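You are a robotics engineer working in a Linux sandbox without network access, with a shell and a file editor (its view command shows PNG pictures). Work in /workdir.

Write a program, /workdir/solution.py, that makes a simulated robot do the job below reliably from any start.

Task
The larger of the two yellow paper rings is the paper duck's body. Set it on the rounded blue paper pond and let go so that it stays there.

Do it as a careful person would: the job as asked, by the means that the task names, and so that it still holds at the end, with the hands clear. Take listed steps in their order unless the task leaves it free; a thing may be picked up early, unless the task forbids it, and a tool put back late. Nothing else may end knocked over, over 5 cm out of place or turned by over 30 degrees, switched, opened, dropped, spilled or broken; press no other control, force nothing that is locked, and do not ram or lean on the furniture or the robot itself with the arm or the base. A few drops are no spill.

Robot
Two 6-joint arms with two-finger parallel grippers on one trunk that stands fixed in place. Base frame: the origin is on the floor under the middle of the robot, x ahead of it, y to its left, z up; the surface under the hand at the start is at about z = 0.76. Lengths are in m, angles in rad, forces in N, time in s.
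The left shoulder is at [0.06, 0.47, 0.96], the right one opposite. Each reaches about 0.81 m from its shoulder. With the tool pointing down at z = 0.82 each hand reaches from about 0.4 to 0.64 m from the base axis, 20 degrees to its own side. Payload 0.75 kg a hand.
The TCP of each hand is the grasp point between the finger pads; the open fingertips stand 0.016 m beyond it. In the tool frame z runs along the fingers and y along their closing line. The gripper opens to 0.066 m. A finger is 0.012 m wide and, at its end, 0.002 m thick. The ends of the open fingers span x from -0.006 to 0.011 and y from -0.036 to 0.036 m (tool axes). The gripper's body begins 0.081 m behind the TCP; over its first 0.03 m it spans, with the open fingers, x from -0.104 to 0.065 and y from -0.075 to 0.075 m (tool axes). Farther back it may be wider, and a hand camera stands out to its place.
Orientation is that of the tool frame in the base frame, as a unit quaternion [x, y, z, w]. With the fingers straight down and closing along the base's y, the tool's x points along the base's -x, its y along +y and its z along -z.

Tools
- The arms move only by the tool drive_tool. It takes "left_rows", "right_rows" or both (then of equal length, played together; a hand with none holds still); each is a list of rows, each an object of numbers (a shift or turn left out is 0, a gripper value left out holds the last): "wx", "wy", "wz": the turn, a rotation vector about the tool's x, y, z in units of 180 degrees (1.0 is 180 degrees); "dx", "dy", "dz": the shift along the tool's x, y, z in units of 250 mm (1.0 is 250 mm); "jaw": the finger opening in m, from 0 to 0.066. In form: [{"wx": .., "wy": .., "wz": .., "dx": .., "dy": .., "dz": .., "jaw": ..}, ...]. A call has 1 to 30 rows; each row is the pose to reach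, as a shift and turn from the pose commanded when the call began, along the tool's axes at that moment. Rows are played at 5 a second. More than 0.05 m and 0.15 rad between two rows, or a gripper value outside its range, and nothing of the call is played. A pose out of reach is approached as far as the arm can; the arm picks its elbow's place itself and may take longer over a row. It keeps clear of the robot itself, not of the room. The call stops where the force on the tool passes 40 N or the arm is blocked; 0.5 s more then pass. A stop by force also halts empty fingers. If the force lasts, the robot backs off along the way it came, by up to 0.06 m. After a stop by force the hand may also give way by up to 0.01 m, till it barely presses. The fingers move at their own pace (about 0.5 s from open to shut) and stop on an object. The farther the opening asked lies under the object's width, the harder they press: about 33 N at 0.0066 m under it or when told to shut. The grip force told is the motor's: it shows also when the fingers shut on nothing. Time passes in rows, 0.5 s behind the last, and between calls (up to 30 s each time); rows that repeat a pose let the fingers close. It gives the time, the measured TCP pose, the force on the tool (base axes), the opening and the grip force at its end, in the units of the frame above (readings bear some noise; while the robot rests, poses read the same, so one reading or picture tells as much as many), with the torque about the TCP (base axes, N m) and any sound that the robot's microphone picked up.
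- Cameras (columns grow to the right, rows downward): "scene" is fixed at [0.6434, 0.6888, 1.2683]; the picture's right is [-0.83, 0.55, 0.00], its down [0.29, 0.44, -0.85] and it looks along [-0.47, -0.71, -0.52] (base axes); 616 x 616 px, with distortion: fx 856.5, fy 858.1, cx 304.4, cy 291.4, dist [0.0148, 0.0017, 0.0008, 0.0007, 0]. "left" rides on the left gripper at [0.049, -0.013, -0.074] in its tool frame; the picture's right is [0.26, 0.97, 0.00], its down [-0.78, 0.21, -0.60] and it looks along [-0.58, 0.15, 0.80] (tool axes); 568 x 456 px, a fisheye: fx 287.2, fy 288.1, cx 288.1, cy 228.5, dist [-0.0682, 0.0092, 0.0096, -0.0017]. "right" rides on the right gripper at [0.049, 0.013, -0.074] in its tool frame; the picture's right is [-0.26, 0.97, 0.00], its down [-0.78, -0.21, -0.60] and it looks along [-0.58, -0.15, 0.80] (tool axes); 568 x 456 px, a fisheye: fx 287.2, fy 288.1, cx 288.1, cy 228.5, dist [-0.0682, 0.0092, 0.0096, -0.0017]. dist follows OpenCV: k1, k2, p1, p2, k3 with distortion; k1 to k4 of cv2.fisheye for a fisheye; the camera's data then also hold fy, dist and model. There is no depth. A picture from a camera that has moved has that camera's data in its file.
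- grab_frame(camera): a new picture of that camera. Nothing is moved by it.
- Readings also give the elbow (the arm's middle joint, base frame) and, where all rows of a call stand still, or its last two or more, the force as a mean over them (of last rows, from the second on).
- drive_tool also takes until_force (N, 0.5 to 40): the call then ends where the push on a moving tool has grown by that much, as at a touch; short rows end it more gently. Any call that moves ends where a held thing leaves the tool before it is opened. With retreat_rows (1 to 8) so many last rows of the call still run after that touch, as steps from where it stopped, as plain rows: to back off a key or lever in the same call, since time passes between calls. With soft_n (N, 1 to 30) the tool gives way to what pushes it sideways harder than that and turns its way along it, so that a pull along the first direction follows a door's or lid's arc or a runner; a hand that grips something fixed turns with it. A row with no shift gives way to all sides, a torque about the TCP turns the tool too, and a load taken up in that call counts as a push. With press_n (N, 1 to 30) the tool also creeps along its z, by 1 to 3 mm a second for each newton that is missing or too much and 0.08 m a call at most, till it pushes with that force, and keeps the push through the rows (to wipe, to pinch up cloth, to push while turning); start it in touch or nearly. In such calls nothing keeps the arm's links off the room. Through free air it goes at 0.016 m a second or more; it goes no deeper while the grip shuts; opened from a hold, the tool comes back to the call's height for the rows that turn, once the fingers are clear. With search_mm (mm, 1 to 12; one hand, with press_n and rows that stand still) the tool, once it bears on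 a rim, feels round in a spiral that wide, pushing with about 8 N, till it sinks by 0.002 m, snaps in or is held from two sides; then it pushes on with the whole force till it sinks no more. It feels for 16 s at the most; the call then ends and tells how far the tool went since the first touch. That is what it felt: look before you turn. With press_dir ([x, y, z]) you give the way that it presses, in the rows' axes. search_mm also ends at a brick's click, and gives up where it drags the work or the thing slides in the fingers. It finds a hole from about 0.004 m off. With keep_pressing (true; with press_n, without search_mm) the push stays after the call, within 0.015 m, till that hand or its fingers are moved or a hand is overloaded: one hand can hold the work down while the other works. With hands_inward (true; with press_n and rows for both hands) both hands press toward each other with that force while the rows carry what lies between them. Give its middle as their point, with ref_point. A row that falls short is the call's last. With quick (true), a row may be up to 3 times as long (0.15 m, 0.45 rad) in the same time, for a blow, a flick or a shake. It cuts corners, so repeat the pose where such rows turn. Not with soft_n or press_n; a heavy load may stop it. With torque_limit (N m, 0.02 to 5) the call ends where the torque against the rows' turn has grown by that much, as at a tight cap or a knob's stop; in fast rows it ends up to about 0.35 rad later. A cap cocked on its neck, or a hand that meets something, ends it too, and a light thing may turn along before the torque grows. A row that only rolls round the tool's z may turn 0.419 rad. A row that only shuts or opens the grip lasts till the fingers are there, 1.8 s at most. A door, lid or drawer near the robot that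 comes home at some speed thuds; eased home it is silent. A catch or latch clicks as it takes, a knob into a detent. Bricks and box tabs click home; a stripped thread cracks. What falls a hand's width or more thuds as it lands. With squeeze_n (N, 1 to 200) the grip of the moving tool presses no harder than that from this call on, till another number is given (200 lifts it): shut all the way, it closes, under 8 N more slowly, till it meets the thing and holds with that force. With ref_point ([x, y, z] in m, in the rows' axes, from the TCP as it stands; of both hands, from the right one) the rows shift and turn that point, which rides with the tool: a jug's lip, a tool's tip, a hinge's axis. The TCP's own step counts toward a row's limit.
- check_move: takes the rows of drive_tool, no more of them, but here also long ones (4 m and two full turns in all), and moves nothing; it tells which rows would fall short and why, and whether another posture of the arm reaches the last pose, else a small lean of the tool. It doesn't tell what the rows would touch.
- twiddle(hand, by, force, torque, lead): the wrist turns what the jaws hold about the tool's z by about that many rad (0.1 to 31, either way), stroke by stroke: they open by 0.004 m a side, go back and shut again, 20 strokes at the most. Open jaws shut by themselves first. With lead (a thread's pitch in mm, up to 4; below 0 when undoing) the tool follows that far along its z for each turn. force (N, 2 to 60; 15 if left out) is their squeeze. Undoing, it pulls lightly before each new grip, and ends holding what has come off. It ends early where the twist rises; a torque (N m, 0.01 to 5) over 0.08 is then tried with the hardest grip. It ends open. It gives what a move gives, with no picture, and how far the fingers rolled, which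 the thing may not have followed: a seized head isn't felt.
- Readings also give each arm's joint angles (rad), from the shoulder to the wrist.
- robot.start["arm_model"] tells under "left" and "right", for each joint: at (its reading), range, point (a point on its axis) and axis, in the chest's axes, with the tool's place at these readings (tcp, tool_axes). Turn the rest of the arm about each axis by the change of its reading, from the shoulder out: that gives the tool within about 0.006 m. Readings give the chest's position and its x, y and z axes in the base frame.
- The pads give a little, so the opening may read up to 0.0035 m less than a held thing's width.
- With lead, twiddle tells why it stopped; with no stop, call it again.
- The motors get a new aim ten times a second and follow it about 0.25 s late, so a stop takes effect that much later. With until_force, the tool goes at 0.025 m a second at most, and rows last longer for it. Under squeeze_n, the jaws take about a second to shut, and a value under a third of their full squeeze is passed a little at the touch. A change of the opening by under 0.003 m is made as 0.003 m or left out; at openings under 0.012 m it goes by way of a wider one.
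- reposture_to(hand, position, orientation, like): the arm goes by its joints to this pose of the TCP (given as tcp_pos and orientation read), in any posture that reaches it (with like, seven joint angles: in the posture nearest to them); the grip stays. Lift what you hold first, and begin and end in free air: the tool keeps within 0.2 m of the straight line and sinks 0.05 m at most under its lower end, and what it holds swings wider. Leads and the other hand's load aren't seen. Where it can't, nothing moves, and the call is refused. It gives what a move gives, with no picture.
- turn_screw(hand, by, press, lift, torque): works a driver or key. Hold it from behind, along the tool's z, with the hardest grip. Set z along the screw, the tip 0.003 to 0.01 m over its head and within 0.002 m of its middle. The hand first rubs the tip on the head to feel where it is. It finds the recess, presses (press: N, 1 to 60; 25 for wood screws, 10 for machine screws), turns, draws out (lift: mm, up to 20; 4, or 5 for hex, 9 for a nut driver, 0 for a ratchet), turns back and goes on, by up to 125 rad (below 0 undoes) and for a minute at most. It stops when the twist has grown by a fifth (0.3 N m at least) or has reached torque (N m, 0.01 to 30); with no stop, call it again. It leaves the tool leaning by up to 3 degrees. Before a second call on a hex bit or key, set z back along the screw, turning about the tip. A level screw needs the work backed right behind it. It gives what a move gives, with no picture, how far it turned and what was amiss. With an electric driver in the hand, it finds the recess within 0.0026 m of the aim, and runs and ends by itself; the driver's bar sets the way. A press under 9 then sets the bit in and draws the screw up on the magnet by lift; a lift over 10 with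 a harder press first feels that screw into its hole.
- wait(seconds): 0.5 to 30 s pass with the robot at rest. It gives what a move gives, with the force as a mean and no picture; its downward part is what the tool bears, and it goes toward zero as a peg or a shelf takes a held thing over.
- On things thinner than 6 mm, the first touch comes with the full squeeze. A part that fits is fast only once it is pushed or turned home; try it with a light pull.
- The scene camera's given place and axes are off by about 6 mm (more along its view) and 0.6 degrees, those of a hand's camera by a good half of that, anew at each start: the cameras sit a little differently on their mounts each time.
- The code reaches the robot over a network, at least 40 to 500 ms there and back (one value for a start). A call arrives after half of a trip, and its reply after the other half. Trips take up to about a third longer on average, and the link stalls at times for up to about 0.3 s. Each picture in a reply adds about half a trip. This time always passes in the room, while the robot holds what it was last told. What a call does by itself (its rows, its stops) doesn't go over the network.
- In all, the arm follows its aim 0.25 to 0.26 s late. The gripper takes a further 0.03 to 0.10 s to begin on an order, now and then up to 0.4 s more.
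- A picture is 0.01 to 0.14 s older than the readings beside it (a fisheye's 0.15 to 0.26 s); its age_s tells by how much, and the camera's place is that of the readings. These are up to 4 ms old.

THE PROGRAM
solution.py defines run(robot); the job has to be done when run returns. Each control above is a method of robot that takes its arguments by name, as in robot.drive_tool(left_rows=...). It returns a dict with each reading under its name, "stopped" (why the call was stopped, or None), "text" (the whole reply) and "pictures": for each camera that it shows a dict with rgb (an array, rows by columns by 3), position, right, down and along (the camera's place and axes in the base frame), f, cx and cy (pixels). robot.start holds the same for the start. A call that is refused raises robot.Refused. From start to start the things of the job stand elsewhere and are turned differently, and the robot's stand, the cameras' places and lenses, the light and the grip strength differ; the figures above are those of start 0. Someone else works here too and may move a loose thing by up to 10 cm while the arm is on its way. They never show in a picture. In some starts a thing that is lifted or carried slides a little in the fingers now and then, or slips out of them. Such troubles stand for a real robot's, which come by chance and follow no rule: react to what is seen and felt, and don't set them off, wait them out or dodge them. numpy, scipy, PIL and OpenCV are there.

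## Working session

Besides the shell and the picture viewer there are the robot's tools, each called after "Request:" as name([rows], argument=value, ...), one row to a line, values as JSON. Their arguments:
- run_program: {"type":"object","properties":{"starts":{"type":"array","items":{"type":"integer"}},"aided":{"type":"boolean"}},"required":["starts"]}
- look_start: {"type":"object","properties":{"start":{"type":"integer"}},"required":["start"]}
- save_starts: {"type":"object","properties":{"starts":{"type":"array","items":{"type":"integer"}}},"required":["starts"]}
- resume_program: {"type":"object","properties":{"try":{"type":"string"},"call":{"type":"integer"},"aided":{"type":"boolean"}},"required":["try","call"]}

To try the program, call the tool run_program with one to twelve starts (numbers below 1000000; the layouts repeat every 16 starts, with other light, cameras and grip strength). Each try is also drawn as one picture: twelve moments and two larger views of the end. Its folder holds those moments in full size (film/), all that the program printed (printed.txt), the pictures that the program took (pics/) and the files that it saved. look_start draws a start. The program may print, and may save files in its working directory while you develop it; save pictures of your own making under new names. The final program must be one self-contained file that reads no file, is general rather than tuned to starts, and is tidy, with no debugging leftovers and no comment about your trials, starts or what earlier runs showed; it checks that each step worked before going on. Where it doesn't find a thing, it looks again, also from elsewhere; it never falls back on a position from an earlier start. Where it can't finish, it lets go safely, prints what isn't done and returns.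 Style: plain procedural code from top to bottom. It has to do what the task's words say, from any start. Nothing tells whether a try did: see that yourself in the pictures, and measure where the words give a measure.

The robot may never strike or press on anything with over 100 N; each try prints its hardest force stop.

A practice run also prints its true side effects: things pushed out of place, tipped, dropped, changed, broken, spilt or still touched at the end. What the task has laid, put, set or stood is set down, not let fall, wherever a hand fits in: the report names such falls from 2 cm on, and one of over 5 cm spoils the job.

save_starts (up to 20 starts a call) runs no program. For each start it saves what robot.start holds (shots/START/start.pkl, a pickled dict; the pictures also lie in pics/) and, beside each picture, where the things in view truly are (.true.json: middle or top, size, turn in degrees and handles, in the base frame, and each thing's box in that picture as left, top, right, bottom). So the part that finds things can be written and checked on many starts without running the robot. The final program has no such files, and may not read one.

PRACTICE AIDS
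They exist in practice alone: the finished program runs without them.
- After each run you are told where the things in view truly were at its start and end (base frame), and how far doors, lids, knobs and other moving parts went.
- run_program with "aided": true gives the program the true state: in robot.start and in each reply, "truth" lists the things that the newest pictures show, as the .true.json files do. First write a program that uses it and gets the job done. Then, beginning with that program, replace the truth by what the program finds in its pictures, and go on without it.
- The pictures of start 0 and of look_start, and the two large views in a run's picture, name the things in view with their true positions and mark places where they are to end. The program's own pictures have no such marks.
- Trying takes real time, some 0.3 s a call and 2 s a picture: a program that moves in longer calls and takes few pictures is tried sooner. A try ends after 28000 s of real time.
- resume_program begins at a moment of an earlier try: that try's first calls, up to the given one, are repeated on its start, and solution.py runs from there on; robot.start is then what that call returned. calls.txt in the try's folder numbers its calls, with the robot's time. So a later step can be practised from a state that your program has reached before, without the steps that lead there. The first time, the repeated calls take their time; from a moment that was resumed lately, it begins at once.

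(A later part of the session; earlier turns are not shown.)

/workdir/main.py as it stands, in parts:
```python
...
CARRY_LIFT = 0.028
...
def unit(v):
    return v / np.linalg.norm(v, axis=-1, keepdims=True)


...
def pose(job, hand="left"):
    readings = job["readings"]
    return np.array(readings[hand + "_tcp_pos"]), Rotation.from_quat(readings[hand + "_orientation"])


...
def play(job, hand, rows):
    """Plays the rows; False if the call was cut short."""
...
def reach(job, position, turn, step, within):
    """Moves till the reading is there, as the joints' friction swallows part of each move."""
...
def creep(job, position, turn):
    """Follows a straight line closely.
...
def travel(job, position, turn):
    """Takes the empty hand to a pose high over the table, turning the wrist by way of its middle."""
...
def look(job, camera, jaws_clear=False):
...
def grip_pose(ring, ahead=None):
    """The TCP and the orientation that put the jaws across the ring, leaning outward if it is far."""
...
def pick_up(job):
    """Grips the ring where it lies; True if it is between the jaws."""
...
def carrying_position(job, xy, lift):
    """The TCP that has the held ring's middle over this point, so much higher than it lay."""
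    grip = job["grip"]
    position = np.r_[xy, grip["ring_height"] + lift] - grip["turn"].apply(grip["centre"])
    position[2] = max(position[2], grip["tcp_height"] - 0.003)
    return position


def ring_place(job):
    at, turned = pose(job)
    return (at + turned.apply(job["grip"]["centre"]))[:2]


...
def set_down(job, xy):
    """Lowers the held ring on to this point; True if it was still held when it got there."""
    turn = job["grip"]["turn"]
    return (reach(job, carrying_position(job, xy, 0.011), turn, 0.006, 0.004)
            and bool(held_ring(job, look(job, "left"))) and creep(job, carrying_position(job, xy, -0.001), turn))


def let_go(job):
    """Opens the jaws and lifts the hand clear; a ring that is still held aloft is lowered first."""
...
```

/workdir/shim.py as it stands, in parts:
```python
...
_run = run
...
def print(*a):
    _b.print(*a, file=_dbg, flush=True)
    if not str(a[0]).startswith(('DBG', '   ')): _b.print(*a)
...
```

Request:
run_program(starts=[31,4,8,10,12,15,25,47,63,79,35,49])

```text
start 31: the program ran to its end; ended at 75 s after 55 calls; force stops 0; side effects: none; picture: runs/008_start31/film.png
truly, at the start (base frame, m): large paper ring middle [0.363, 0.02, 0.786], its own corners [[0.368, -0.009, 0.762], [0.355, -0.007, 0.76], [0.361, 0.049, 0.76], [0.375, 0.047, 0.762]], 33% lying open; blue paper pond middle [0.375, 0.22, 0.76], its own corners [[0.32, 0.18, 0.76], [0.423, 0.178, 0.76], [0.42, 0.265, 0.76], [0.317, 0.256, 0.76]], 100% lying open; small paper ring middle [0.343, -0.13, 0.78], its own corners [[0.349, -0.158, 0.762], [0.336, -0.157, 0.76], [0.341, -0.102, 0.76], [0.354, -0.104, 0.762]], 33% lying open; eraser middle [0.415, 0.1, 0.766], turned -90.0 degrees; short paper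 strip middle [0.67, 0.235, 0.76], its own corners [[0.59, 0.212, 0.76], [0.747, 0.203, 0.76], [0.75, 0.258, 0.76], [0.593, 0.266, 0.76]], 100% lying open; yellow paper sheet middle [0.698, -0.087, 0.76], its own corners [[0.61, 0.017, 0.76], [0.594, -0.172, 0.76], [0.783, -0.19, 0.76], [0.804, -0.004, 0.76]], 100% lying open; long paper strip middle [0.67, 0.145, 0.76], its own corners [[0.573, 0.112, 0.76], [0.77, 0.123, 0.76], [0.767, 0.177, 0.76], [0.57, 0.167, 0.76]], 100% lying open
truly, at the end (base frame, m): large paper ring middle [0.381, 0.222, 0.786], its own corners [[0.387, 0.193, 0.762], [0.373, 0.194, 0.76], [0.378, 0.25, 0.76], [0.392, 0.249, 0.762]], 33% lying open; blue paper pond middle [0.375, 0.22, 0.76], its own corners [[0.32, 0.18, 0.76], [0.423, 0.178, 0.76], [0.42, 0.265, 0.76], [0.317, 0.256, 0.76]], 100% lying open; eraser middle [0.415, 0.1, 0.766], turned -90.0 degrees; small paper ring middle [0.343, -0.13, 0.78], its own corners [[0.349, -0.158, 0.762], [0.336, -0.157, 0.76], [0.341, -0.102, 0.76], [0.354, -0.104, 0.762]], 33% lying open; short paper strip middle [0.67, 0.235, 0.76], its own corners [[0.59, 0.212, 0.76], [0.747, 0.203, 0.76], [0.75, 0.258, 0.76], [0.593, 0.266, 0.76]], 100% lying open; long paper strip middle [0.67, 0.145, 0.76], its own corners [[0.573, 0.112, 0.76], [0.77, 0.123, 0.76], [0.767, 0.177, 0.76], [0.57, 0.167, 0.76]], 100% lying open; glue bottle middle [0.686, -0.449, 0.772], turned -107.0 degrees; orange paper sheet middle [0.7, -0.317, 0.76], its own corners [[0.588, -0.179, 0.76], [0.537, -0.382, 0.76], [0.812, -0.456, 0.76], [0.861, -0.249, 0.76]], 100% lying open
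the ring lies 3 mm from the pond's middle
done: the large ring rests on the pond

start 4: the program ran to its end; ended at 72 s after 48 calls; force stops 0; side effects: none; picture: runs/008_start4/film.png
truly, at the start (base frame, m): large paper ring middle [0.363, 0.12, 0.786], its own corners [[0.368, 0.091, 0.762], [0.355, 0.093, 0.76], [0.361, 0.149, 0.76], [0.375, 0.147, 0.762]], 33% lying open; blue paper pond middle [0.375, 0.32, 0.76], its own corners [[0.32, 0.28, 0.76], [0.423, 0.278, 0.76], [0.42, 0.365, 0.76], [0.318, 0.356, 0.76]], 100% lying open; small paper ring middle [0.343, -0.03, 0.78], its own corners [[0.349, -0.058, 0.762], [0.336, -0.057, 0.76], [0.341, -0.002, 0.76], [0.354, -0.004, 0.762]], 33% lying open; eraser middle [0.28, 0.089, 0.766], turned -90.0 degrees; short paper strip middle [0.67, 0.335, 0.76], its own corners [[0.59, 0.312, 0.76], [0.748, 0.303, 0.76], [0.75, 0.358, 0.76], [0.593, 0.366, 0.76]], 100% lying open; long paper strip middle [0.67, 0.245, 0.76], its own corners [[0.573, 0.212, 0.76], [0.77, 0.223, 0.76], [0.767, 0.277, 0.76], [0.57, 0.267, 0.76]], 100% lying open; yellow paper sheet middle [0.698, 0.013, 0.76], its own corners [[0.61, 0.117, 0.76], [0.594, -0.072, 0.76], [0.783, -0.09, 0.76], [0.804, 0.096, 0.76]], 100% lying open
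truly, at the end (base frame, m): large paper ring middle [0.375, 0.318, 0.786], its own corners [[0.38, 0.289, 0.762], [0.367, 0.291, 0.76], [0.374, 0.347, 0.76], [0.387, 0.345, 0.762]], 33% lying open; blue paper pond middle [0.375, 0.32, 0.76], its own corners [[0.32, 0.28, 0.76], [0.423, 0.278, 0.76], [0.42, 0.365, 0.76], [0.318, 0.356, 0.76]], 100% lying open; eraser middle [0.28, 0.089, 0.766], turned -90.0 degrees; short paper strip middle [0.67, 0.335, 0.76], its own corners [[0.59, 0.312, 0.76], [0.748, 0.303, 0.76], [0.75, 0.358, 0.76], [0.593, 0.366, 0.76]], 100% lying open; long paper strip middle [0.67, 0.245, 0.76], its own corners [[0.573, 0.212, 0.76], [0.77, 0.223, 0.76], [0.767, 0.277, 0.76], [0.57, 0.267, 0.76]], 100% lying open; small paper ring middle [0.343, -0.03, 0.78], its own corners [[0.349, -0.058, 0.762], [0.336, -0.057, 0.76], [0.341, -0.002, 0.76], [0.354, -0.004, 0.762]], 33% lying open; paper beak middle [0.535, -0.615, 0.761], its own corners [[0.524, -0.601, 0.761], [0.531, -0.632, 0.761], [0.546, -0.629, 0.761], [0.539, -0.598, 0.761]], 100% lying open; glue bottle middle [0.686, -0.349, 0.772], turned -107.0 degrees; pencil middle [0.679, -0.438, 0.764], turned 128.0 degrees; clear cap middle [0.712, -0.394, 0.766], turned -110.0 degrees
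the ring lies 2 mm from the pond's middle
done: the large ring rests on the pond

start 8: the program ran to its end; ended at 65 s after 50 calls; force stops 0; side effects: none; picture: runs/008_start8/film.png
truly, at the start (base frame, m): large paper ring middle [0.363, 0.07, 0.786], its own corners [[0.368, 0.041, 0.762], [0.355, 0.043, 0.76], [0.361, 0.099, 0.76], [0.375, 0.097, 0.762]], 33% lying open; blue paper pond middle [0.375, 0.27, 0.76], its own corners [[0.32, 0.23, 0.76], [0.423, 0.228, 0.76], [0.42, 0.315, 0.76], [0.318, 0.306, 0.76]], 100% lying open; eraser middle [0.28, 0.106, 0.766], turned -90.0 degrees; small paper ring middle [0.343, -0.08, 0.78], its own corners [[0.349, -0.108, 0.762], [0.336, -0.107, 0.76], [0.341, -0.052, 0.76], [0.354, -0.054, 0.762]], 33% lying open; short paper strip middle [0.67, 0.285, 0.76], its own corners [[0.59, 0.262, 0.76], [0.748, 0.253, 0.76], [0.75, 0.308, 0.76], [0.593, 0.316, 0.76]], 100% lying open; long paper strip middle [0.67, 0.195, 0.76], its own corners [[0.573, 0.162, 0.76], [0.77, 0.173, 0.76], [0.767, 0.227, 0.76], [0.57, 0.217, 0.76]], 100% lying open
truly, at the end (base frame, m): large paper ring middle [0.378, 0.269, 0.786], its own corners [[0.384, 0.24, 0.762], [0.37, 0.241, 0.76], [0.377, 0.297, 0.76], [0.39, 0.296, 0.762]], 33% lying open; blue paper pond middle [0.375, 0.27, 0.76], its own corners [[0.32, 0.23, 0.76], [0.423, 0.228, 0.76], [0.42, 0.315, 0.76], [0.317, 0.306, 0.76]], 100% lying open; eraser middle [0.28, 0.106, 0.766], turned -90.0 degrees; short paper strip middle [0.67, 0.285, 0.76], its own corners [[0.59, 0.262, 0.76], [0.748, 0.253, 0.76], [0.75, 0.308, 0.76], [0.593, 0.316, 0.76]], 100% lying open; long paper strip middle [0.67, 0.195, 0.76], its own corners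 [[0.573, 0.162, 0.76], [0.77, 0.173, 0.76], [0.767, 0.227, 0.76], [0.57, 0.217, 0.76]], 100% lying open; small paper ring middle [0.343, -0.08, 0.78], its own corners [[0.349, -0.108, 0.762], [0.336, -0.107, 0.76], [0.341, -0.052, 0.76], [0.354, -0.054, 0.762]], 33% lying open; glue bottle middle [0.686, -0.399, 0.772], turned -107.0 degrees; pencil middle [0.679, -0.488, 0.764], turned 128.0 degrees; orange paper sheet middle [0.7, -0.267, 0.76], its own corners [[0.588, -0.129, 0.76], [0.537, -0.332, 0.76], [0.812, -0.406, 0.76], [0.861, -0.199, 0.76]], 100% lying open
the ring lies 4 mm from the pond's middle
done: the large ring rests on the pond

start 10: the program ran to its end; ended at 70 s after 51 calls; force stops 0; side effects: none; picture: runs/008_start10/film.png
truly, at the start (base frame, m): large paper ring middle [0.363, 0.07, 0.786], its own corners [[0.368, 0.041, 0.762], [0.355, 0.043, 0.76], [0.361, 0.099, 0.76], [0.375, 0.097, 0.762]], 33% lying open; blue paper pond middle [0.375, 0.27, 0.76], its own corners [[0.32, 0.23, 0.76], [0.423, 0.228, 0.76], [0.42, 0.315, 0.76], [0.318, 0.306, 0.76]], 100% lying open; small paper ring middle [0.343, -0.08, 0.78], its own corners [[0.349, -0.108, 0.762], [0.336, -0.107, 0.76], [0.341, -0.052, 0.76], [0.354, -0.054, 0.762]], 33% lying open; eraser middle [0.423, 0.15, 0.766], turned -90.0 degrees; short paper strip middle [0.67, 0.285, 0.76], its own corners [[0.59, 0.262, 0.76], [0.748, 0.253, 0.76], [0.75, 0.308, 0.76], [0.593, 0.316, 0.76]], 100% lying open
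truly, at the end (base frame, m): large paper ring middle [0.369, 0.265, 0.786], its own corners [[0.374, 0.236, 0.762], [0.361, 0.238, 0.76], [0.369, 0.294, 0.76], [0.382, 0.292, 0.762]], 33% lying open; blue paper pond middle [0.375, 0.27, 0.76], its own corners [[0.32, 0.23, 0.76], [0.423, 0.228, 0.76], [0.42, 0.315, 0.76], [0.318, 0.306, 0.76]], 100% lying open; eraser middle [0.423, 0.15, 0.766], turned -90.0 degrees; short paper strip middle [0.67, 0.285, 0.76], its own corners [[0.59, 0.262, 0.76], [0.748, 0.253, 0.76], [0.75, 0.308, 0.76], [0.593, 0.316, 0.76]], 100% lying open; long paper strip middle [0.67, 0.195, 0.76], its own corners [[0.573, 0.162, 0.76], [0.77, 0.173, 0.76], [0.767, 0.227, 0.76], [0.57, 0.217, 0.76]], 100% lying open; small paper ring middle [0.343, -0.08, 0.78], its own corners [[0.349, -0.108, 0.762], [0.336, -0.107, 0.76], [0.341, -0.052, 0.76], [0.354, -0.054, 0.762]], 33% lying open; glue bottle middle [0.686, -0.399, 0.772], turned -107.0 degrees; paper beak middle [0.535, -0.665, 0.761], its own corners [[0.524, -0.651, 0.761], [0.531, -0.682, 0.761], [0.546, -0.679, 0.761], [0.539, -0.648, 0.761]], 100% lying open; pencil middle [0.679, -0.488, 0.764], turned 128.0 degrees; orange paper sheet middle [0.7, -0.267, 0.76], its own corners [[0.588, -0.129, 0.76], [0.537, -0.332, 0.76], [0.812, -0.406, 0.76], [0.861, -0.199, 0.76]], 100% lying open
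the ring lies 5 mm from the pond's middle
done: the large ring rests on the pond

start 12: the program ran to its end; ended at 60 s after 50 calls; force stops 0; side effects: none; picture: runs/008_start12/film.png
truly, at the start (base frame, m): large paper ring middle [0.363, 0.07, 0.786], its own corners [[0.368, 0.041, 0.762], [0.355, 0.043, 0.76], [0.361, 0.099, 0.76], [0.375, 0.097, 0.762]], 33% lying open; blue paper pond middle [0.375, 0.27, 0.76], its own corners [[0.32, 0.23, 0.76], [0.423, 0.228, 0.76], [0.42, 0.315, 0.76], [0.317, 0.306, 0.76]], 100% lying open; small paper ring middle [0.343, -0.08, 0.78], its own corners [[0.349, -0.108, 0.762], [0.336, -0.106, 0.76], [0.341, -0.052, 0.76], [0.354, -0.053, 0.762]], 33% lying open; eraser middle [0.28, 0.12, 0.766], turned -90.0 degrees; short paper strip middle [0.67, 0.285, 0.76], its own corners [[0.59, 0.262, 0.76], [0.747, 0.253, 0.76], [0.75, 0.308, 0.76], [0.593, 0.317, 0.76]], 100% lying open
truly, at the end (base frame, m): large paper ring middle [0.37, 0.269, 0.786], its own corners [[0.375, 0.24, 0.762], [0.361, 0.242, 0.76], [0.369, 0.298, 0.76], [0.383, 0.296, 0.762]], 33% lying open; blue paper pond middle [0.375, 0.27, 0.76], its own corners [[0.32, 0.23, 0.76], [0.423, 0.228, 0.76], [0.42, 0.315, 0.76], [0.317, 0.306, 0.76]], 100% lying open; eraser middle [0.28, 0.12, 0.766], turned -90.0 degrees; short paper strip middle [0.67, 0.285, 0.76], its own corners [[0.59, 0.262, 0.76], [0.747, 0.253, 0.76], [0.75, 0.308, 0.76], [0.593, 0.317, 0.76]], 100% lying open; long paper strip middle [0.67, 0.195, 0.76], its own corners [[0.573, 0.162, 0.76], [0.77, 0.173, 0.76], [0.767, 0.228, 0.76], [0.57, 0.217, 0.76]], 100% lying open; small paper ring middle [0.343, -0.08, 0.78], its own corners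 [[0.349, -0.108, 0.762], [0.336, -0.106, 0.76], [0.341, -0.052, 0.76], [0.354, -0.053, 0.762]], 33% lying open; glue bottle middle [0.686, -0.399, 0.772], turned -107.0 degrees; paper beak middle [0.535, -0.665, 0.761], its own corners [[0.524, -0.651, 0.761], [0.531, -0.682, 0.761], [0.546, -0.679, 0.761], [0.539, -0.648, 0.761]], 100% lying open; pencil middle [0.679, -0.487, 0.764], turned 128.0 degrees; orange paper sheet middle [0.7, -0.267, 0.76], its own corners [[0.588, -0.129, 0.76], [0.537, -0.332, 0.76], [0.812, -0.406, 0.76], [0.861, -0.199, 0.76]], 100% lying open
the ring lies 3 mm from the pond's middle
done: the large ring rests on the pond

start 15: the program ran to its end; ended at 61 s after 53 calls; force stops 0; side effects: none; picture: runs/008_start15/film.png
truly, at the start (base frame, m): large paper ring middle [0.363, 0.02, 0.786], its own corners [[0.368, -0.009, 0.762], [0.355, -0.007, 0.76], [0.361, 0.049, 0.76], [0.375, 0.047, 0.762]], 33% lying open; blue paper pond middle [0.375, 0.22, 0.76], its own corners [[0.32, 0.18, 0.76], [0.423, 0.178, 0.76], [0.42, 0.265, 0.76], [0.317, 0.256, 0.76]], 100% lying open; small paper ring middle [0.343, -0.13, 0.78], its own corners [[0.349, -0.158, 0.762], [0.336, -0.157, 0.76], [0.341, -0.102, 0.76], [0.354, -0.104, 0.762]], 33% lying open; eraser middle [0.415, 0.1, 0.766], turned -90.0 degrees; short paper strip middle [0.67, 0.235, 0.76], its own corners [[0.59, 0.212, 0.76], [0.747, 0.203, 0.76], [0.75, 0.258, 0.76], [0.593, 0.266, 0.76]], 100% lying open; yellow paper sheet middle [0.698, -0.087, 0.76], its own corners [[0.61, 0.017, 0.76], [0.594, -0.172, 0.76], [0.783, -0.19, 0.76], [0.804, -0.004, 0.76]], 100% lying open; long paper strip middle [0.67, 0.145, 0.76], its own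 corners [[0.573, 0.112, 0.76], [0.77, 0.123, 0.76], [0.767, 0.177, 0.76], [0.57, 0.167, 0.76]], 100% lying open; steel ruler middle [0.708, -0.139, 0.76], turned 177.0 degrees; jar lid middle [0.77, 0.65, 0.894], turned -80.0 degrees
truly, at the end (base frame, m): large paper ring middle [0.379, 0.218, 0.786], its own corners [[0.385, 0.189, 0.762], [0.371, 0.19, 0.76], [0.376, 0.246, 0.76], [0.39, 0.245, 0.762]], 33% lying open; blue paper pond middle [0.375, 0.22, 0.76], its own corners [[0.32, 0.18, 0.76], [0.423, 0.178, 0.76], [0.42, 0.265, 0.76], [0.318, 0.256, 0.76]], 100% lying open; eraser middle [0.415, 0.1, 0.766], turned -90.0 degrees; small paper ring middle [0.343, -0.13, 0.78], its own corners [[0.349, -0.158, 0.762], [0.336, -0.157, 0.76], [0.341, -0.102, 0.76], [0.354, -0.104, 0.762]], 33% lying open; short paper strip middle [0.67, 0.235, 0.76], its own corners [[0.59, 0.212, 0.76], [0.747, 0.203, 0.76], [0.75, 0.258, 0.76], [0.593, 0.266, 0.76]], 100% lying open; long paper strip middle [0.67, 0.145, 0.76], its own corners [[0.573, 0.112, 0.76], [0.77, 0.123, 0.76], [0.767, 0.177, 0.76], [0.57, 0.167, 0.76]], 100% lying open; glue bottle middle [0.686, -0.449, 0.772], turned -107.0 degrees; orange paper sheet middle [0.7, -0.317, 0.76], its own corners [[0.588, -0.179, 0.76], [0.537, -0.382, 0.76], [0.812, -0.456, 0.76], [0.861, -0.249, 0.76]], 100% lying open
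the ring lies 4 mm from the pond's middle
done: the large ring rests on the pond

start 25: the program ran to its end; ended at 69 s after 52 calls; force stops 0; side effects: none; picture: runs/008_start25/film.png
truly, at the start (base frame, m): large paper ring middle [0.363, 0.07, 0.786], its own corners [[0.368, 0.041, 0.762], [0.355, 0.043, 0.76], [0.361, 0.099, 0.76], [0.375, 0.097, 0.762]], 33% lying open; blue paper pond middle [0.375, 0.27, 0.76], its own corners [[0.32, 0.23, 0.76], [0.423, 0.228, 0.76], [0.42, 0.315, 0.76], [0.318, 0.306, 0.76]], 100% lying open; small paper ring middle [0.343, -0.08, 0.78], its own corners [[0.349, -0.108, 0.762], [0.336, -0.107, 0.76], [0.341, -0.052, 0.76], [0.354, -0.054, 0.762]], 33% lying open; eraser middle [0.344, 0.15, 0.766], turned -90.0 degrees; yellow paper sheet middle [0.698, -0.037, 0.76], its own corners [[0.61, 0.067, 0.76], [0.594, -0.122, 0.76], [0.783, -0.14, 0.76], [0.804, 0.046, 0.76]], 100% lying open; long paper strip middle [0.67, 0.195, 0.76], its own corners [[0.573, 0.162, 0.76], [0.77, 0.173, 0.76], [0.767, 0.227, 0.76], [0.57, 0.217, 0.76]], 100% lying open
truly, at the end (base frame, m): large paper ring middle [0.378, 0.274, 0.786], its own corners [[0.384, 0.246, 0.762], [0.371, 0.247, 0.76], [0.375, 0.303, 0.76], [0.389, 0.302, 0.762]], 33% lying open; blue paper pond middle [0.374, 0.269, 0.76], its own corners [[0.319, 0.229, 0.76], [0.423, 0.228, 0.76], [0.419, 0.315, 0.76], [0.316, 0.306, 0.76]], 100% lying open; eraser middle [0.344, 0.15, 0.766], turned -90.0 degrees; short paper strip middle [0.67, 0.285, 0.76], its own corners [[0.59, 0.262, 0.76], [0.748, 0.253, 0.76], [0.75, 0.308, 0.76], [0.593, 0.316, 0.76]], 100% lying open; long paper strip middle [0.67, 0.195, 0.76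], its own corners [[0.573, 0.162, 0.76], [0.77, 0.173, 0.76], [0.767, 0.227, 0.76], [0.57, 0.217, 0.76]], 100% lying open; small paper ring middle [0.343, -0.08, 0.78], its own corners [[0.349, -0.108, 0.762], [0.336, -0.107, 0.76], [0.341, -0.052, 0.76], [0.354, -0.054, 0.762]], 33% lying open; glue bottle middle [0.686, -0.399, 0.772], turned -107.0 degrees; pencil middle [0.679, -0.488, 0.764], turned 128.0 degrees; orange paper sheet middle [0.7, -0.267, 0.76], its own corners [[0.588, -0.129, 0.76], [0.537, -0.332, 0.76], [0.812, -0.406, 0.76], [0.861, -0.199, 0.76]], 100% lying open
the ring lies 4 mm from the pond's middle
done: the large ring rests on the pond

start 47: the program ran to its end; ended at 71 s after 57 calls; force stops 0; side effects: none; picture: runs/008_start47/film.png
truly, at the start (base frame, m): large paper ring middle [0.363, 0.02, 0.786], its own corners [[0.368, -0.009, 0.762], [0.355, -0.007, 0.76], [0.361, 0.049, 0.76], [0.375, 0.047, 0.762]], 33% lying open; blue paper pond middle [0.375, 0.22, 0.76], its own corners [[0.32, 0.18, 0.76], [0.423, 0.178, 0.76], [0.42, 0.265, 0.76], [0.317, 0.256, 0.76]], 100% lying open; small paper ring middle [0.343, -0.13, 0.78], its own corners [[0.349, -0.158, 0.762], [0.336, -0.157, 0.76], [0.341, -0.102, 0.76], [0.354, -0.104, 0.762]], 33% lying open; eraser middle [0.415, 0.1, 0.766], turned -90.0 degrees; short paper strip middle [0.67, 0.235, 0.76], its own corners [[0.59, 0.212, 0.76], [0.747, 0.203, 0.76], [0.75, 0.258, 0.76], [0.593, 0.266, 0.76]], 100% lying open; long paper strip middle [0.67, 0.145, 0.76], its own corners [[0.573, 0.112, 0.76], [0.77, 0.123, 0.76], [0.767, 0.177, 0.76], [0.57, 0.167, 0.76]], 100% lying open; jar lid middle [0.77, 0.65, 0.894], turned -80.0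 degrees; plywood plaque middle [0.82, 0.345, 0.762], turned -86.0 degrees; bead jar middle [0.77, 0.65, 0.849], turned -80.0 degrees; yellow paper sheet middle [0.698, -0.087, 0.76], its own corners [[0.61, 0.017, 0.76], [0.594, -0.172, 0.76], [0.783, -0.19, 0.76], [0.804, -0.004, 0.76]], 100% lying open
truly, at the end (base frame, m): large paper ring middle [0.379, 0.222, 0.786], its own corners [[0.385, 0.193, 0.762], [0.371, 0.194, 0.76], [0.376, 0.251, 0.76], [0.39, 0.249, 0.762]], 33% lying open; blue paper pond middle [0.375, 0.22, 0.76], its own corners [[0.32, 0.18, 0.76], [0.423, 0.178, 0.76], [0.42, 0.265, 0.76], [0.317, 0.256, 0.76]], 100% lying open; eraser middle [0.415, 0.1, 0.766], turned -90.0 degrees; small paper ring middle [0.343, -0.13, 0.78], its own corners [[0.349, -0.158, 0.762], [0.336, -0.157, 0.76], [0.341, -0.102, 0.76], [0.354, -0.104, 0.762]], 33% lying open; short paper strip middle [0.67, 0.235, 0.76], its own corners [[0.59, 0.212, 0.76], [0.747, 0.203, 0.76], [0.75, 0.258, 0.76], [0.593, 0.266, 0.76]], 100% lying open; long paper strip middle [0.67, 0.145, 0.76], its own corners [[0.573, 0.112, 0.76], [0.77, 0.123, 0.76], [0.767, 0.177, 0.76], [0.57, 0.167, 0.76]], 100% lying open; glue bottle middle [0.686, -0.449, 0.772], turned -107.0 degrees; orange paper sheet middle [0.7, -0.317, 0.76], its own corners [[0.588, -0.179, 0.76], [0.537, -0.382, 0.76], [0.812, -0.456, 0.76], [0.861, -0.249, 0.76]], 100% lying open
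the ring lies 1 mm from the pond's middle
done: the large ring rests on the pond

start 63: the program ran to its end; ended at 80 s after 56 calls; force stops 0; side effects: none; picture: runs/008_start63/film.png
truly, at the start (base frame, m): large paper ring middle [0.363, 0.02, 0.786], its own corners [[0.368, -0.009, 0.762], [0.355, -0.007, 0.76], [0.361, 0.049, 0.76], [0.375, 0.047, 0.762]], 33% lying open; blue paper pond middle [0.375, 0.22, 0.76], its own corners [[0.32, 0.18, 0.76], [0.423, 0.178, 0.76], [0.42, 0.265, 0.76], [0.317, 0.256, 0.76]], 100% lying open; small paper ring middle [0.343, -0.13, 0.78], its own corners [[0.349, -0.158, 0.762], [0.336, -0.157, 0.76], [0.341, -0.102, 0.76], [0.354, -0.104, 0.762]], 33% lying open; eraser middle [0.415, 0.1, 0.766], turned -90.0 degrees; short paper strip middle [0.67, 0.235, 0.76], its own corners [[0.59, 0.212, 0.76], [0.747, 0.203, 0.76], [0.75, 0.258, 0.76], [0.593, 0.266, 0.76]], 100% lying open; yellow paper sheet middle [0.698, -0.087, 0.76], its own corners [[0.61, 0.017, 0.76], [0.594, -0.172, 0.76], [0.783, -0.19, 0.76], [0.804, -0.004, 0.76]], 100% lying open; long paper strip middle [0.67, 0.145, 0.76], its own corners [[0.573, 0.112, 0.76], [0.77, 0.123, 0.76], [0.767, 0.177, 0.76], [0.57, 0.167, 0.76]], 100% lying open; jar lid middle [0.77, 0.65, 0.894], turned -80.0 degrees; steel ruler middle [0.708, -0.139, 0.76], turned 177.0 degrees; bead jar middle [0.77, 0.65, 0.849], turned -80.0 degrees
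truly, at the end (base frame, m): large paper ring middle [0.381, 0.221, 0.786], its own corners [[0.387, 0.193, 0.762], [0.373, 0.194, 0.76], [0.378, 0.25, 0.76], [0.392, 0.249, 0.762]], 33% lying open; blue paper pond middle [0.375, 0.22, 0.76], its own corners [[0.32, 0.18, 0.76], [0.423, 0.178, 0.76], [0.42, 0.265, 0.76], [0.317, 0.256, 0.76]], 100% lying open; eraser middle [0.415, 0.1, 0.766], turned -90.0 degrees; small paper ring middle [0.343, -0.13, 0.78], its own corners [[0.349, -0.158, 0.762], [0.336, -0.157, 0.76], [0.341, -0.102, 0.76], [0.354, -0.104, 0.762]], 33% lying open; short paper strip middle [0.67, 0.235, 0.76], its own corners [[0.59, 0.212, 0.76], [0.747, 0.203, 0.76], [0.75, 0.258, 0.76], [0.593, 0.266, 0.76]], 100% lying open; long paper strip middle [0.67, 0.145, 0.76], its own corners [[0.573, 0.112, 0.76], [0.77, 0.123, 0.76], [0.767, 0.177, 0.76], [0.57, 0.167, 0.76]], 100% lying open; glue bottle middle [0.686, -0.449, 0.772], turned -107.0 degrees; orange paper sheet middle [0.7, -0.317, 0.76], its own corners [[0.588, -0.179, 0.76], [0.537, -0.382, 0.76], [0.812, -0.456, 0.76], [0.861, -0.249, 0.76]], 100% lying open
the ring lies 4 mm from the pond's middle
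done: the large ring rests on the pond

start 79: the program ran to its end; ended at 66 s after 53 calls; force stops 0; side effects: none; picture: runs/008_start79/film.png
truly, at the start (base frame, m): large paper ring middle [0.363, 0.02, 0.786], its own corners [[0.368, -0.009, 0.762], [0.355, -0.007, 0.76], [0.361, 0.049, 0.76], [0.375, 0.047, 0.762]], 33% lying open; blue paper pond middle [0.375, 0.22, 0.76], its own corners [[0.32, 0.18, 0.76], [0.423, 0.178, 0.76], [0.42, 0.265, 0.76], [0.317, 0.256, 0.76]], 100% lying open; small paper ring middle [0.343, -0.13, 0.78], its own corners [[0.349, -0.158, 0.762], [0.336, -0.156, 0.76], [0.341, -0.102, 0.76], [0.354, -0.103, 0.762]], 33% lying open; eraser middle [0.415, 0.1, 0.766], turned -90.0 degrees; short paper strip middle [0.67, 0.235, 0.76], its own corners [[0.59, 0.212, 0.76], [0.747, 0.203, 0.76], [0.75, 0.258, 0.76], [0.593, 0.267, 0.76]], 100% lying open; yellow paper sheet middle [0.698, -0.087, 0.76], its own corners [[0.61, 0.017, 0.76], [0.594, -0.172, 0.76], [0.783, -0.189, 0.76], [0.804, -0.004, 0.76]], 100% lying open; long paper strip middle [0.67, 0.145, 0.76], its own corners [[0.573, 0.112, 0.76], [0.77, 0.123, 0.76], [0.767, 0.178, 0.76], [0.57, 0.167, 0.76]], 100% lying open; steel ruler middle [0.708, -0.139, 0.76], turned 177.0 degrees
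truly, at the end (base frame, m): large paper ring middle [0.38, 0.22, 0.786], its own corners [[0.386, 0.191, 0.762], [0.372, 0.192, 0.76], [0.378, 0.248, 0.76], [0.391, 0.247, 0.762]], 34% lying open; blue paper pond middle [0.375, 0.22, 0.76], its own corners [[0.32, 0.18, 0.76], [0.423, 0.178, 0.76], [0.42, 0.265, 0.76], [0.317, 0.256, 0.76]], 100% lying open; eraser middle [0.415, 0.1, 0.766], turned -90.0 degrees; small paper ring middle [0.343, -0.13, 0.78], its own corners [[0.349, -0.158, 0.762], [0.336, -0.156, 0.76], [0.341, -0.102, 0.76], [0.354, -0.103, 0.762]], 33% lying open; short paper strip middle [0.67, 0.235, 0.76], its own corners [[0.59, 0.212, 0.76], [0.747, 0.203, 0.76], [0.75, 0.258, 0.76], [0.593, 0.267, 0.76]], 100% lying open; long paper strip middle [0.67, 0.145, 0.76], its own corners [[0.573, 0.112, 0.76], [0.77, 0.123, 0.76], [0.767, 0.178, 0.76], [0.57, 0.167, 0.76]], 100% lying open; glue bottle middle [0.686, -0.449, 0.772], turned -107.0 degrees; orange paper sheet middle [0.7, -0.317, 0.76], its own corners [[0.588, -0.179, 0.76], [0.537, -0.382, 0.76], [0.812, -0.456, 0.76], [0.861, -0.249, 0.76]], 100% lying open
the ring lies 4 mm from the pond's middle
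done: the large ring rests on the pond

start 35: the program ran to its end; ended at 66 s after 50 calls; force stops 0; side effects: none; picture: runs/008_start35/film.png
truly, at the start (base frame, m): large paper ring middle [0.363, 0.12, 0.786], its own corners [[0.368, 0.091, 0.762], [0.355, 0.093, 0.76], [0.361, 0.149, 0.76], [0.375, 0.147, 0.762]], 33% lying open; blue paper pond middle [0.375, 0.32, 0.76], its own corners [[0.32, 0.28, 0.76], [0.423, 0.278, 0.76], [0.42, 0.365, 0.76], [0.318, 0.356, 0.76]], 100% lying open; small paper ring middle [0.343, -0.03, 0.78], its own corners [[0.349, -0.058, 0.762], [0.336, -0.057, 0.76], [0.341, -0.002, 0.76], [0.354, -0.004, 0.762]], 33% lying open; eraser middle [0.43, 0.2, 0.766], turned -90.0 degrees; short paper strip middle [0.67, 0.335, 0.76], its own corners [[0.59, 0.312, 0.76], [0.748, 0.303, 0.76], [0.75, 0.358, 0.76], [0.593, 0.366, 0.76]], 100% lying open; yellow paper sheet middle [0.698, 0.013, 0.76], its own corners [[0.61, 0.117, 0.76], [0.594, -0.072, 0.76], [0.783, -0.09, 0.76], [0.804, 0.096, 0.76]], 100% lying open
truly, at the end (base frame, m): large paper ring middle [0.37, 0.322, 0.786], its own corners [[0.375, 0.293, 0.762], [0.362, 0.294, 0.76], [0.368, 0.35, 0.76], [0.382, 0.349, 0.762]], 33% lying open; blue paper pond middle [0.376, 0.319, 0.76], its own corners [[0.321, 0.279, 0.76], [0.424, 0.278, 0.76], [0.421, 0.364, 0.76], [0.318, 0.356, 0.76]], 100% lying open; eraser middle [0.43, 0.2, 0.766], turned -90.0 degrees; short paper strip middle [0.67, 0.335, 0.76], its own corners [[0.59, 0.312, 0.76], [0.748, 0.303, 0.76], [0.75, 0.358, 0.76], [0.593, 0.366, 0.76]], 100% lying open; long paper strip middle [0.67, 0.245, 0.76], its own corners [[0.573, 0.212, 0.76], [0.77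, 0.223, 0.76], [0.767, 0.277, 0.76], [0.57, 0.267, 0.76]], 100% lying open; small paper ring middle [0.343, -0.03, 0.78], its own corners [[0.349, -0.058, 0.762], [0.336, -0.057, 0.76], [0.341, -0.002, 0.76], [0.354, -0.004, 0.762]], 33% lying open; glue bottle middle [0.686, -0.349, 0.772], turned -107.0 degrees; pencil middle [0.679, -0.438, 0.764], turned 128.0 degrees; clear cap middle [0.712, -0.394, 0.766], turned -110.0 degrees
the ring lies 4 mm from the pond's middle
done: the large ring rests on the pond

start 49: the program ran to its end; ended at 63 s after 52 calls; force stops 0; side effects: none; picture: runs/008_start49/film.png
truly, at the start (base frame, m): large paper ring middle [0.363, 0.07, 0.786], its own corners [[0.368, 0.041, 0.762], [0.355, 0.043, 0.76], [0.361, 0.099, 0.76], [0.375, 0.097, 0.762]], 33% lying open; blue paper pond middle [0.375, 0.27, 0.76], its own corners [[0.32, 0.23, 0.76], [0.423, 0.228, 0.76], [0.42, 0.315, 0.76], [0.318, 0.306, 0.76]], 100% lying open; eraser middle [0.28, 0.002, 0.766], turned -90.0 degrees; small paper ring middle [0.343, -0.08, 0.78], its own corners [[0.349, -0.108, 0.762], [0.336, -0.107, 0.76], [0.341, -0.052, 0.76], [0.354, -0.054, 0.762]], 33% lying open; yellow paper sheet middle [0.698, -0.037, 0.76], its own corners [[0.61, 0.067, 0.76], [0.594, -0.122, 0.76], [0.783, -0.14, 0.76], [0.804, 0.046, 0.76]], 100% lying open; short paper strip middle [0.67, 0.285, 0.76], its own corners [[0.59, 0.262, 0.76], [0.748, 0.253, 0.76], [0.75, 0.308, 0.76], [0.593, 0.316, 0.76]], 100% lying open; long paper strip middle [0.67, 0.195, 0.76], its own corners [[0.573, 0.162, 0.76], [0.77, 0.173, 0.76], [0.767, 0.227, 0.76], [0.57, 0.217, 0.76]], 100% lying open
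truly, at the end (base frame, m): large paper ring middle [0.372, 0.273, 0.786], its own corners [[0.377, 0.244, 0.762], [0.363, 0.246, 0.76], [0.37, 0.302, 0.76], [0.384, 0.3, 0.762]], 33% lying open; blue paper pond middle [0.375, 0.27, 0.76], its own corners [[0.32, 0.23, 0.76], [0.423, 0.228, 0.76], [0.42, 0.315, 0.76], [0.318, 0.306, 0.76]], 100% lying open; eraser middle [0.28, 0.002, 0.766], turned -90.0 degrees; short paper strip middle [0.67, 0.285, 0.76], its own corners [[0.59, 0.262, 0.76], [0.748, 0.253, 0.76], [0.75, 0.308, 0.76], [0.593, 0.316, 0.76]], 100% lying open; long paper strip middle [0.67, 0.195, 0.76], its own corners [[0.573, 0.162, 0.76], [0.77, 0.173, 0.76], [0.767, 0.227, 0.76], [0.57, 0.217, 0.76]], 100% lying open; small paper ring middle [0.343, -0.08, 0.78], its own corners [[0.349, -0.108, 0.762], [0.336, -0.107, 0.76], [0.341, -0.052, 0.76], [0.354, -0.054, 0.762]], 33% lying open; glue bottle middle [0.686, -0.399, 0.772], turned -107.0 degrees; pencil middle [0.679, -0.488, 0.764], turned 128.0 degrees; orange paper sheet middle [0.7, -0.267, 0.76], its own corners [[0.588, -0.129, 0.76], [0.537, -0.332, 0.76], [0.812, -0.406, 0.76], [0.861, -0.199, 0.76]], 100% lying open
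the ring lies 3 mm from the pond's middle
done: the large ring rests on the pond
```

```bash
cd /workdir && cat > mkprac.py <<'E'
import pickle,sys,json
plan=json.loads(sys.argv[1])
keys={round(pickle.load(open(f'shots/{s}/start.pkl','rb'))['pictures']['scene']['f'],1):m for s,m in plan.items()}
assert len(keys)==len(plan)
src=open('main.py').read()+open('shim.py').read()+f'\nPLAN={keys!r}\n'+open('prac.py').read()
open('solution.py','w').write(src)
E
cat > prac.py <<'E'
def practice(robot):
    global survey, held_ring, straddle
    mode = PLAN[round(robot.start['pictures']['scene']['f'], 1)]
    print('staged:', mode)
    true_survey, true_held, true_straddle = survey, held_ring, straddle
    done = []
    def staged_survey(job):
        ok = true_survey(job)
        if done: return ok
        done.append(1)
        if 'move' in mode:
            dx, dy, deg = mode['move']
            stale = dict(job['ring']); home = pose(job)
            assert pick_up(job)
            xy = ring_place(job) + [dx, dy]
            creep(job, carrying_position(job, ring_place(job), CARRY_LIFT), job['grip']['turn'])
            ring = dict(job['size'], centre=np.r_[xy, job['grip']['ring_height']], axis=Rotation.from_euler('z', deg, degrees=True).apply(job['grip']['turn'].apply([-1, 0, 0]) * [1, 1, 0]))
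            ring['axis'] = unit(ring['axis'])
            job['grip']['turn'] = grip_pose(ring, ring['axis'])[1]
            reach(job, carrying_position(job, xy, CARRY_LIFT), job['grip']['turn'], 0.012, 0.005)
            set_down(job, xy); let_go(job); travel(job, *home)
            job['ring'] = stale
            print('staging over at', job['readings']['clock'])
        if 'pond' in mode:
            job['pond']['centre'] = job['pond']['centre'] + mode['pond']
        return ok
    count = [0]
    def staged_held(job, pic):
        count[0] += 1
        if count[0] == mode.get('slip'):
            w = job['readings']['left_width']
            play(job, 'left', [{'jaw': 0.066}] * 4); play(job, 'left', [{'jaw': w}] * 4)
            print('staged slip at', job['readings']['clock'], pose(job)[0])
            pic = look(job, 'left')
        return true_held(job, pic)
    survey, held_ring = staged_survey, staged_held
    _run(robot)
E
python mkprac.py '{"15":{"move":[0.07,-0.07,30]},"1":{"move":[-0.01,-0.085,0]},"4":{"move":[0.08,0.04,-80]},"6":{"slip":3},"8":{"slip":4},"2":{"pond":[-0.09,0.04]},"12":{"pond":[0.03,-0.095]},"10":{"move":[-0.08,0.0,-35]}}' && python -c "import solution" && rm -f dbg.txt
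```

```text
Traceback (most recent call last):
  File "/workdir/mkprac.py", line 4, in <module>
    assert len(keys)==len(plan)
           ^^^^^^^^^^^^^^^^^^^^
AssertionError
```

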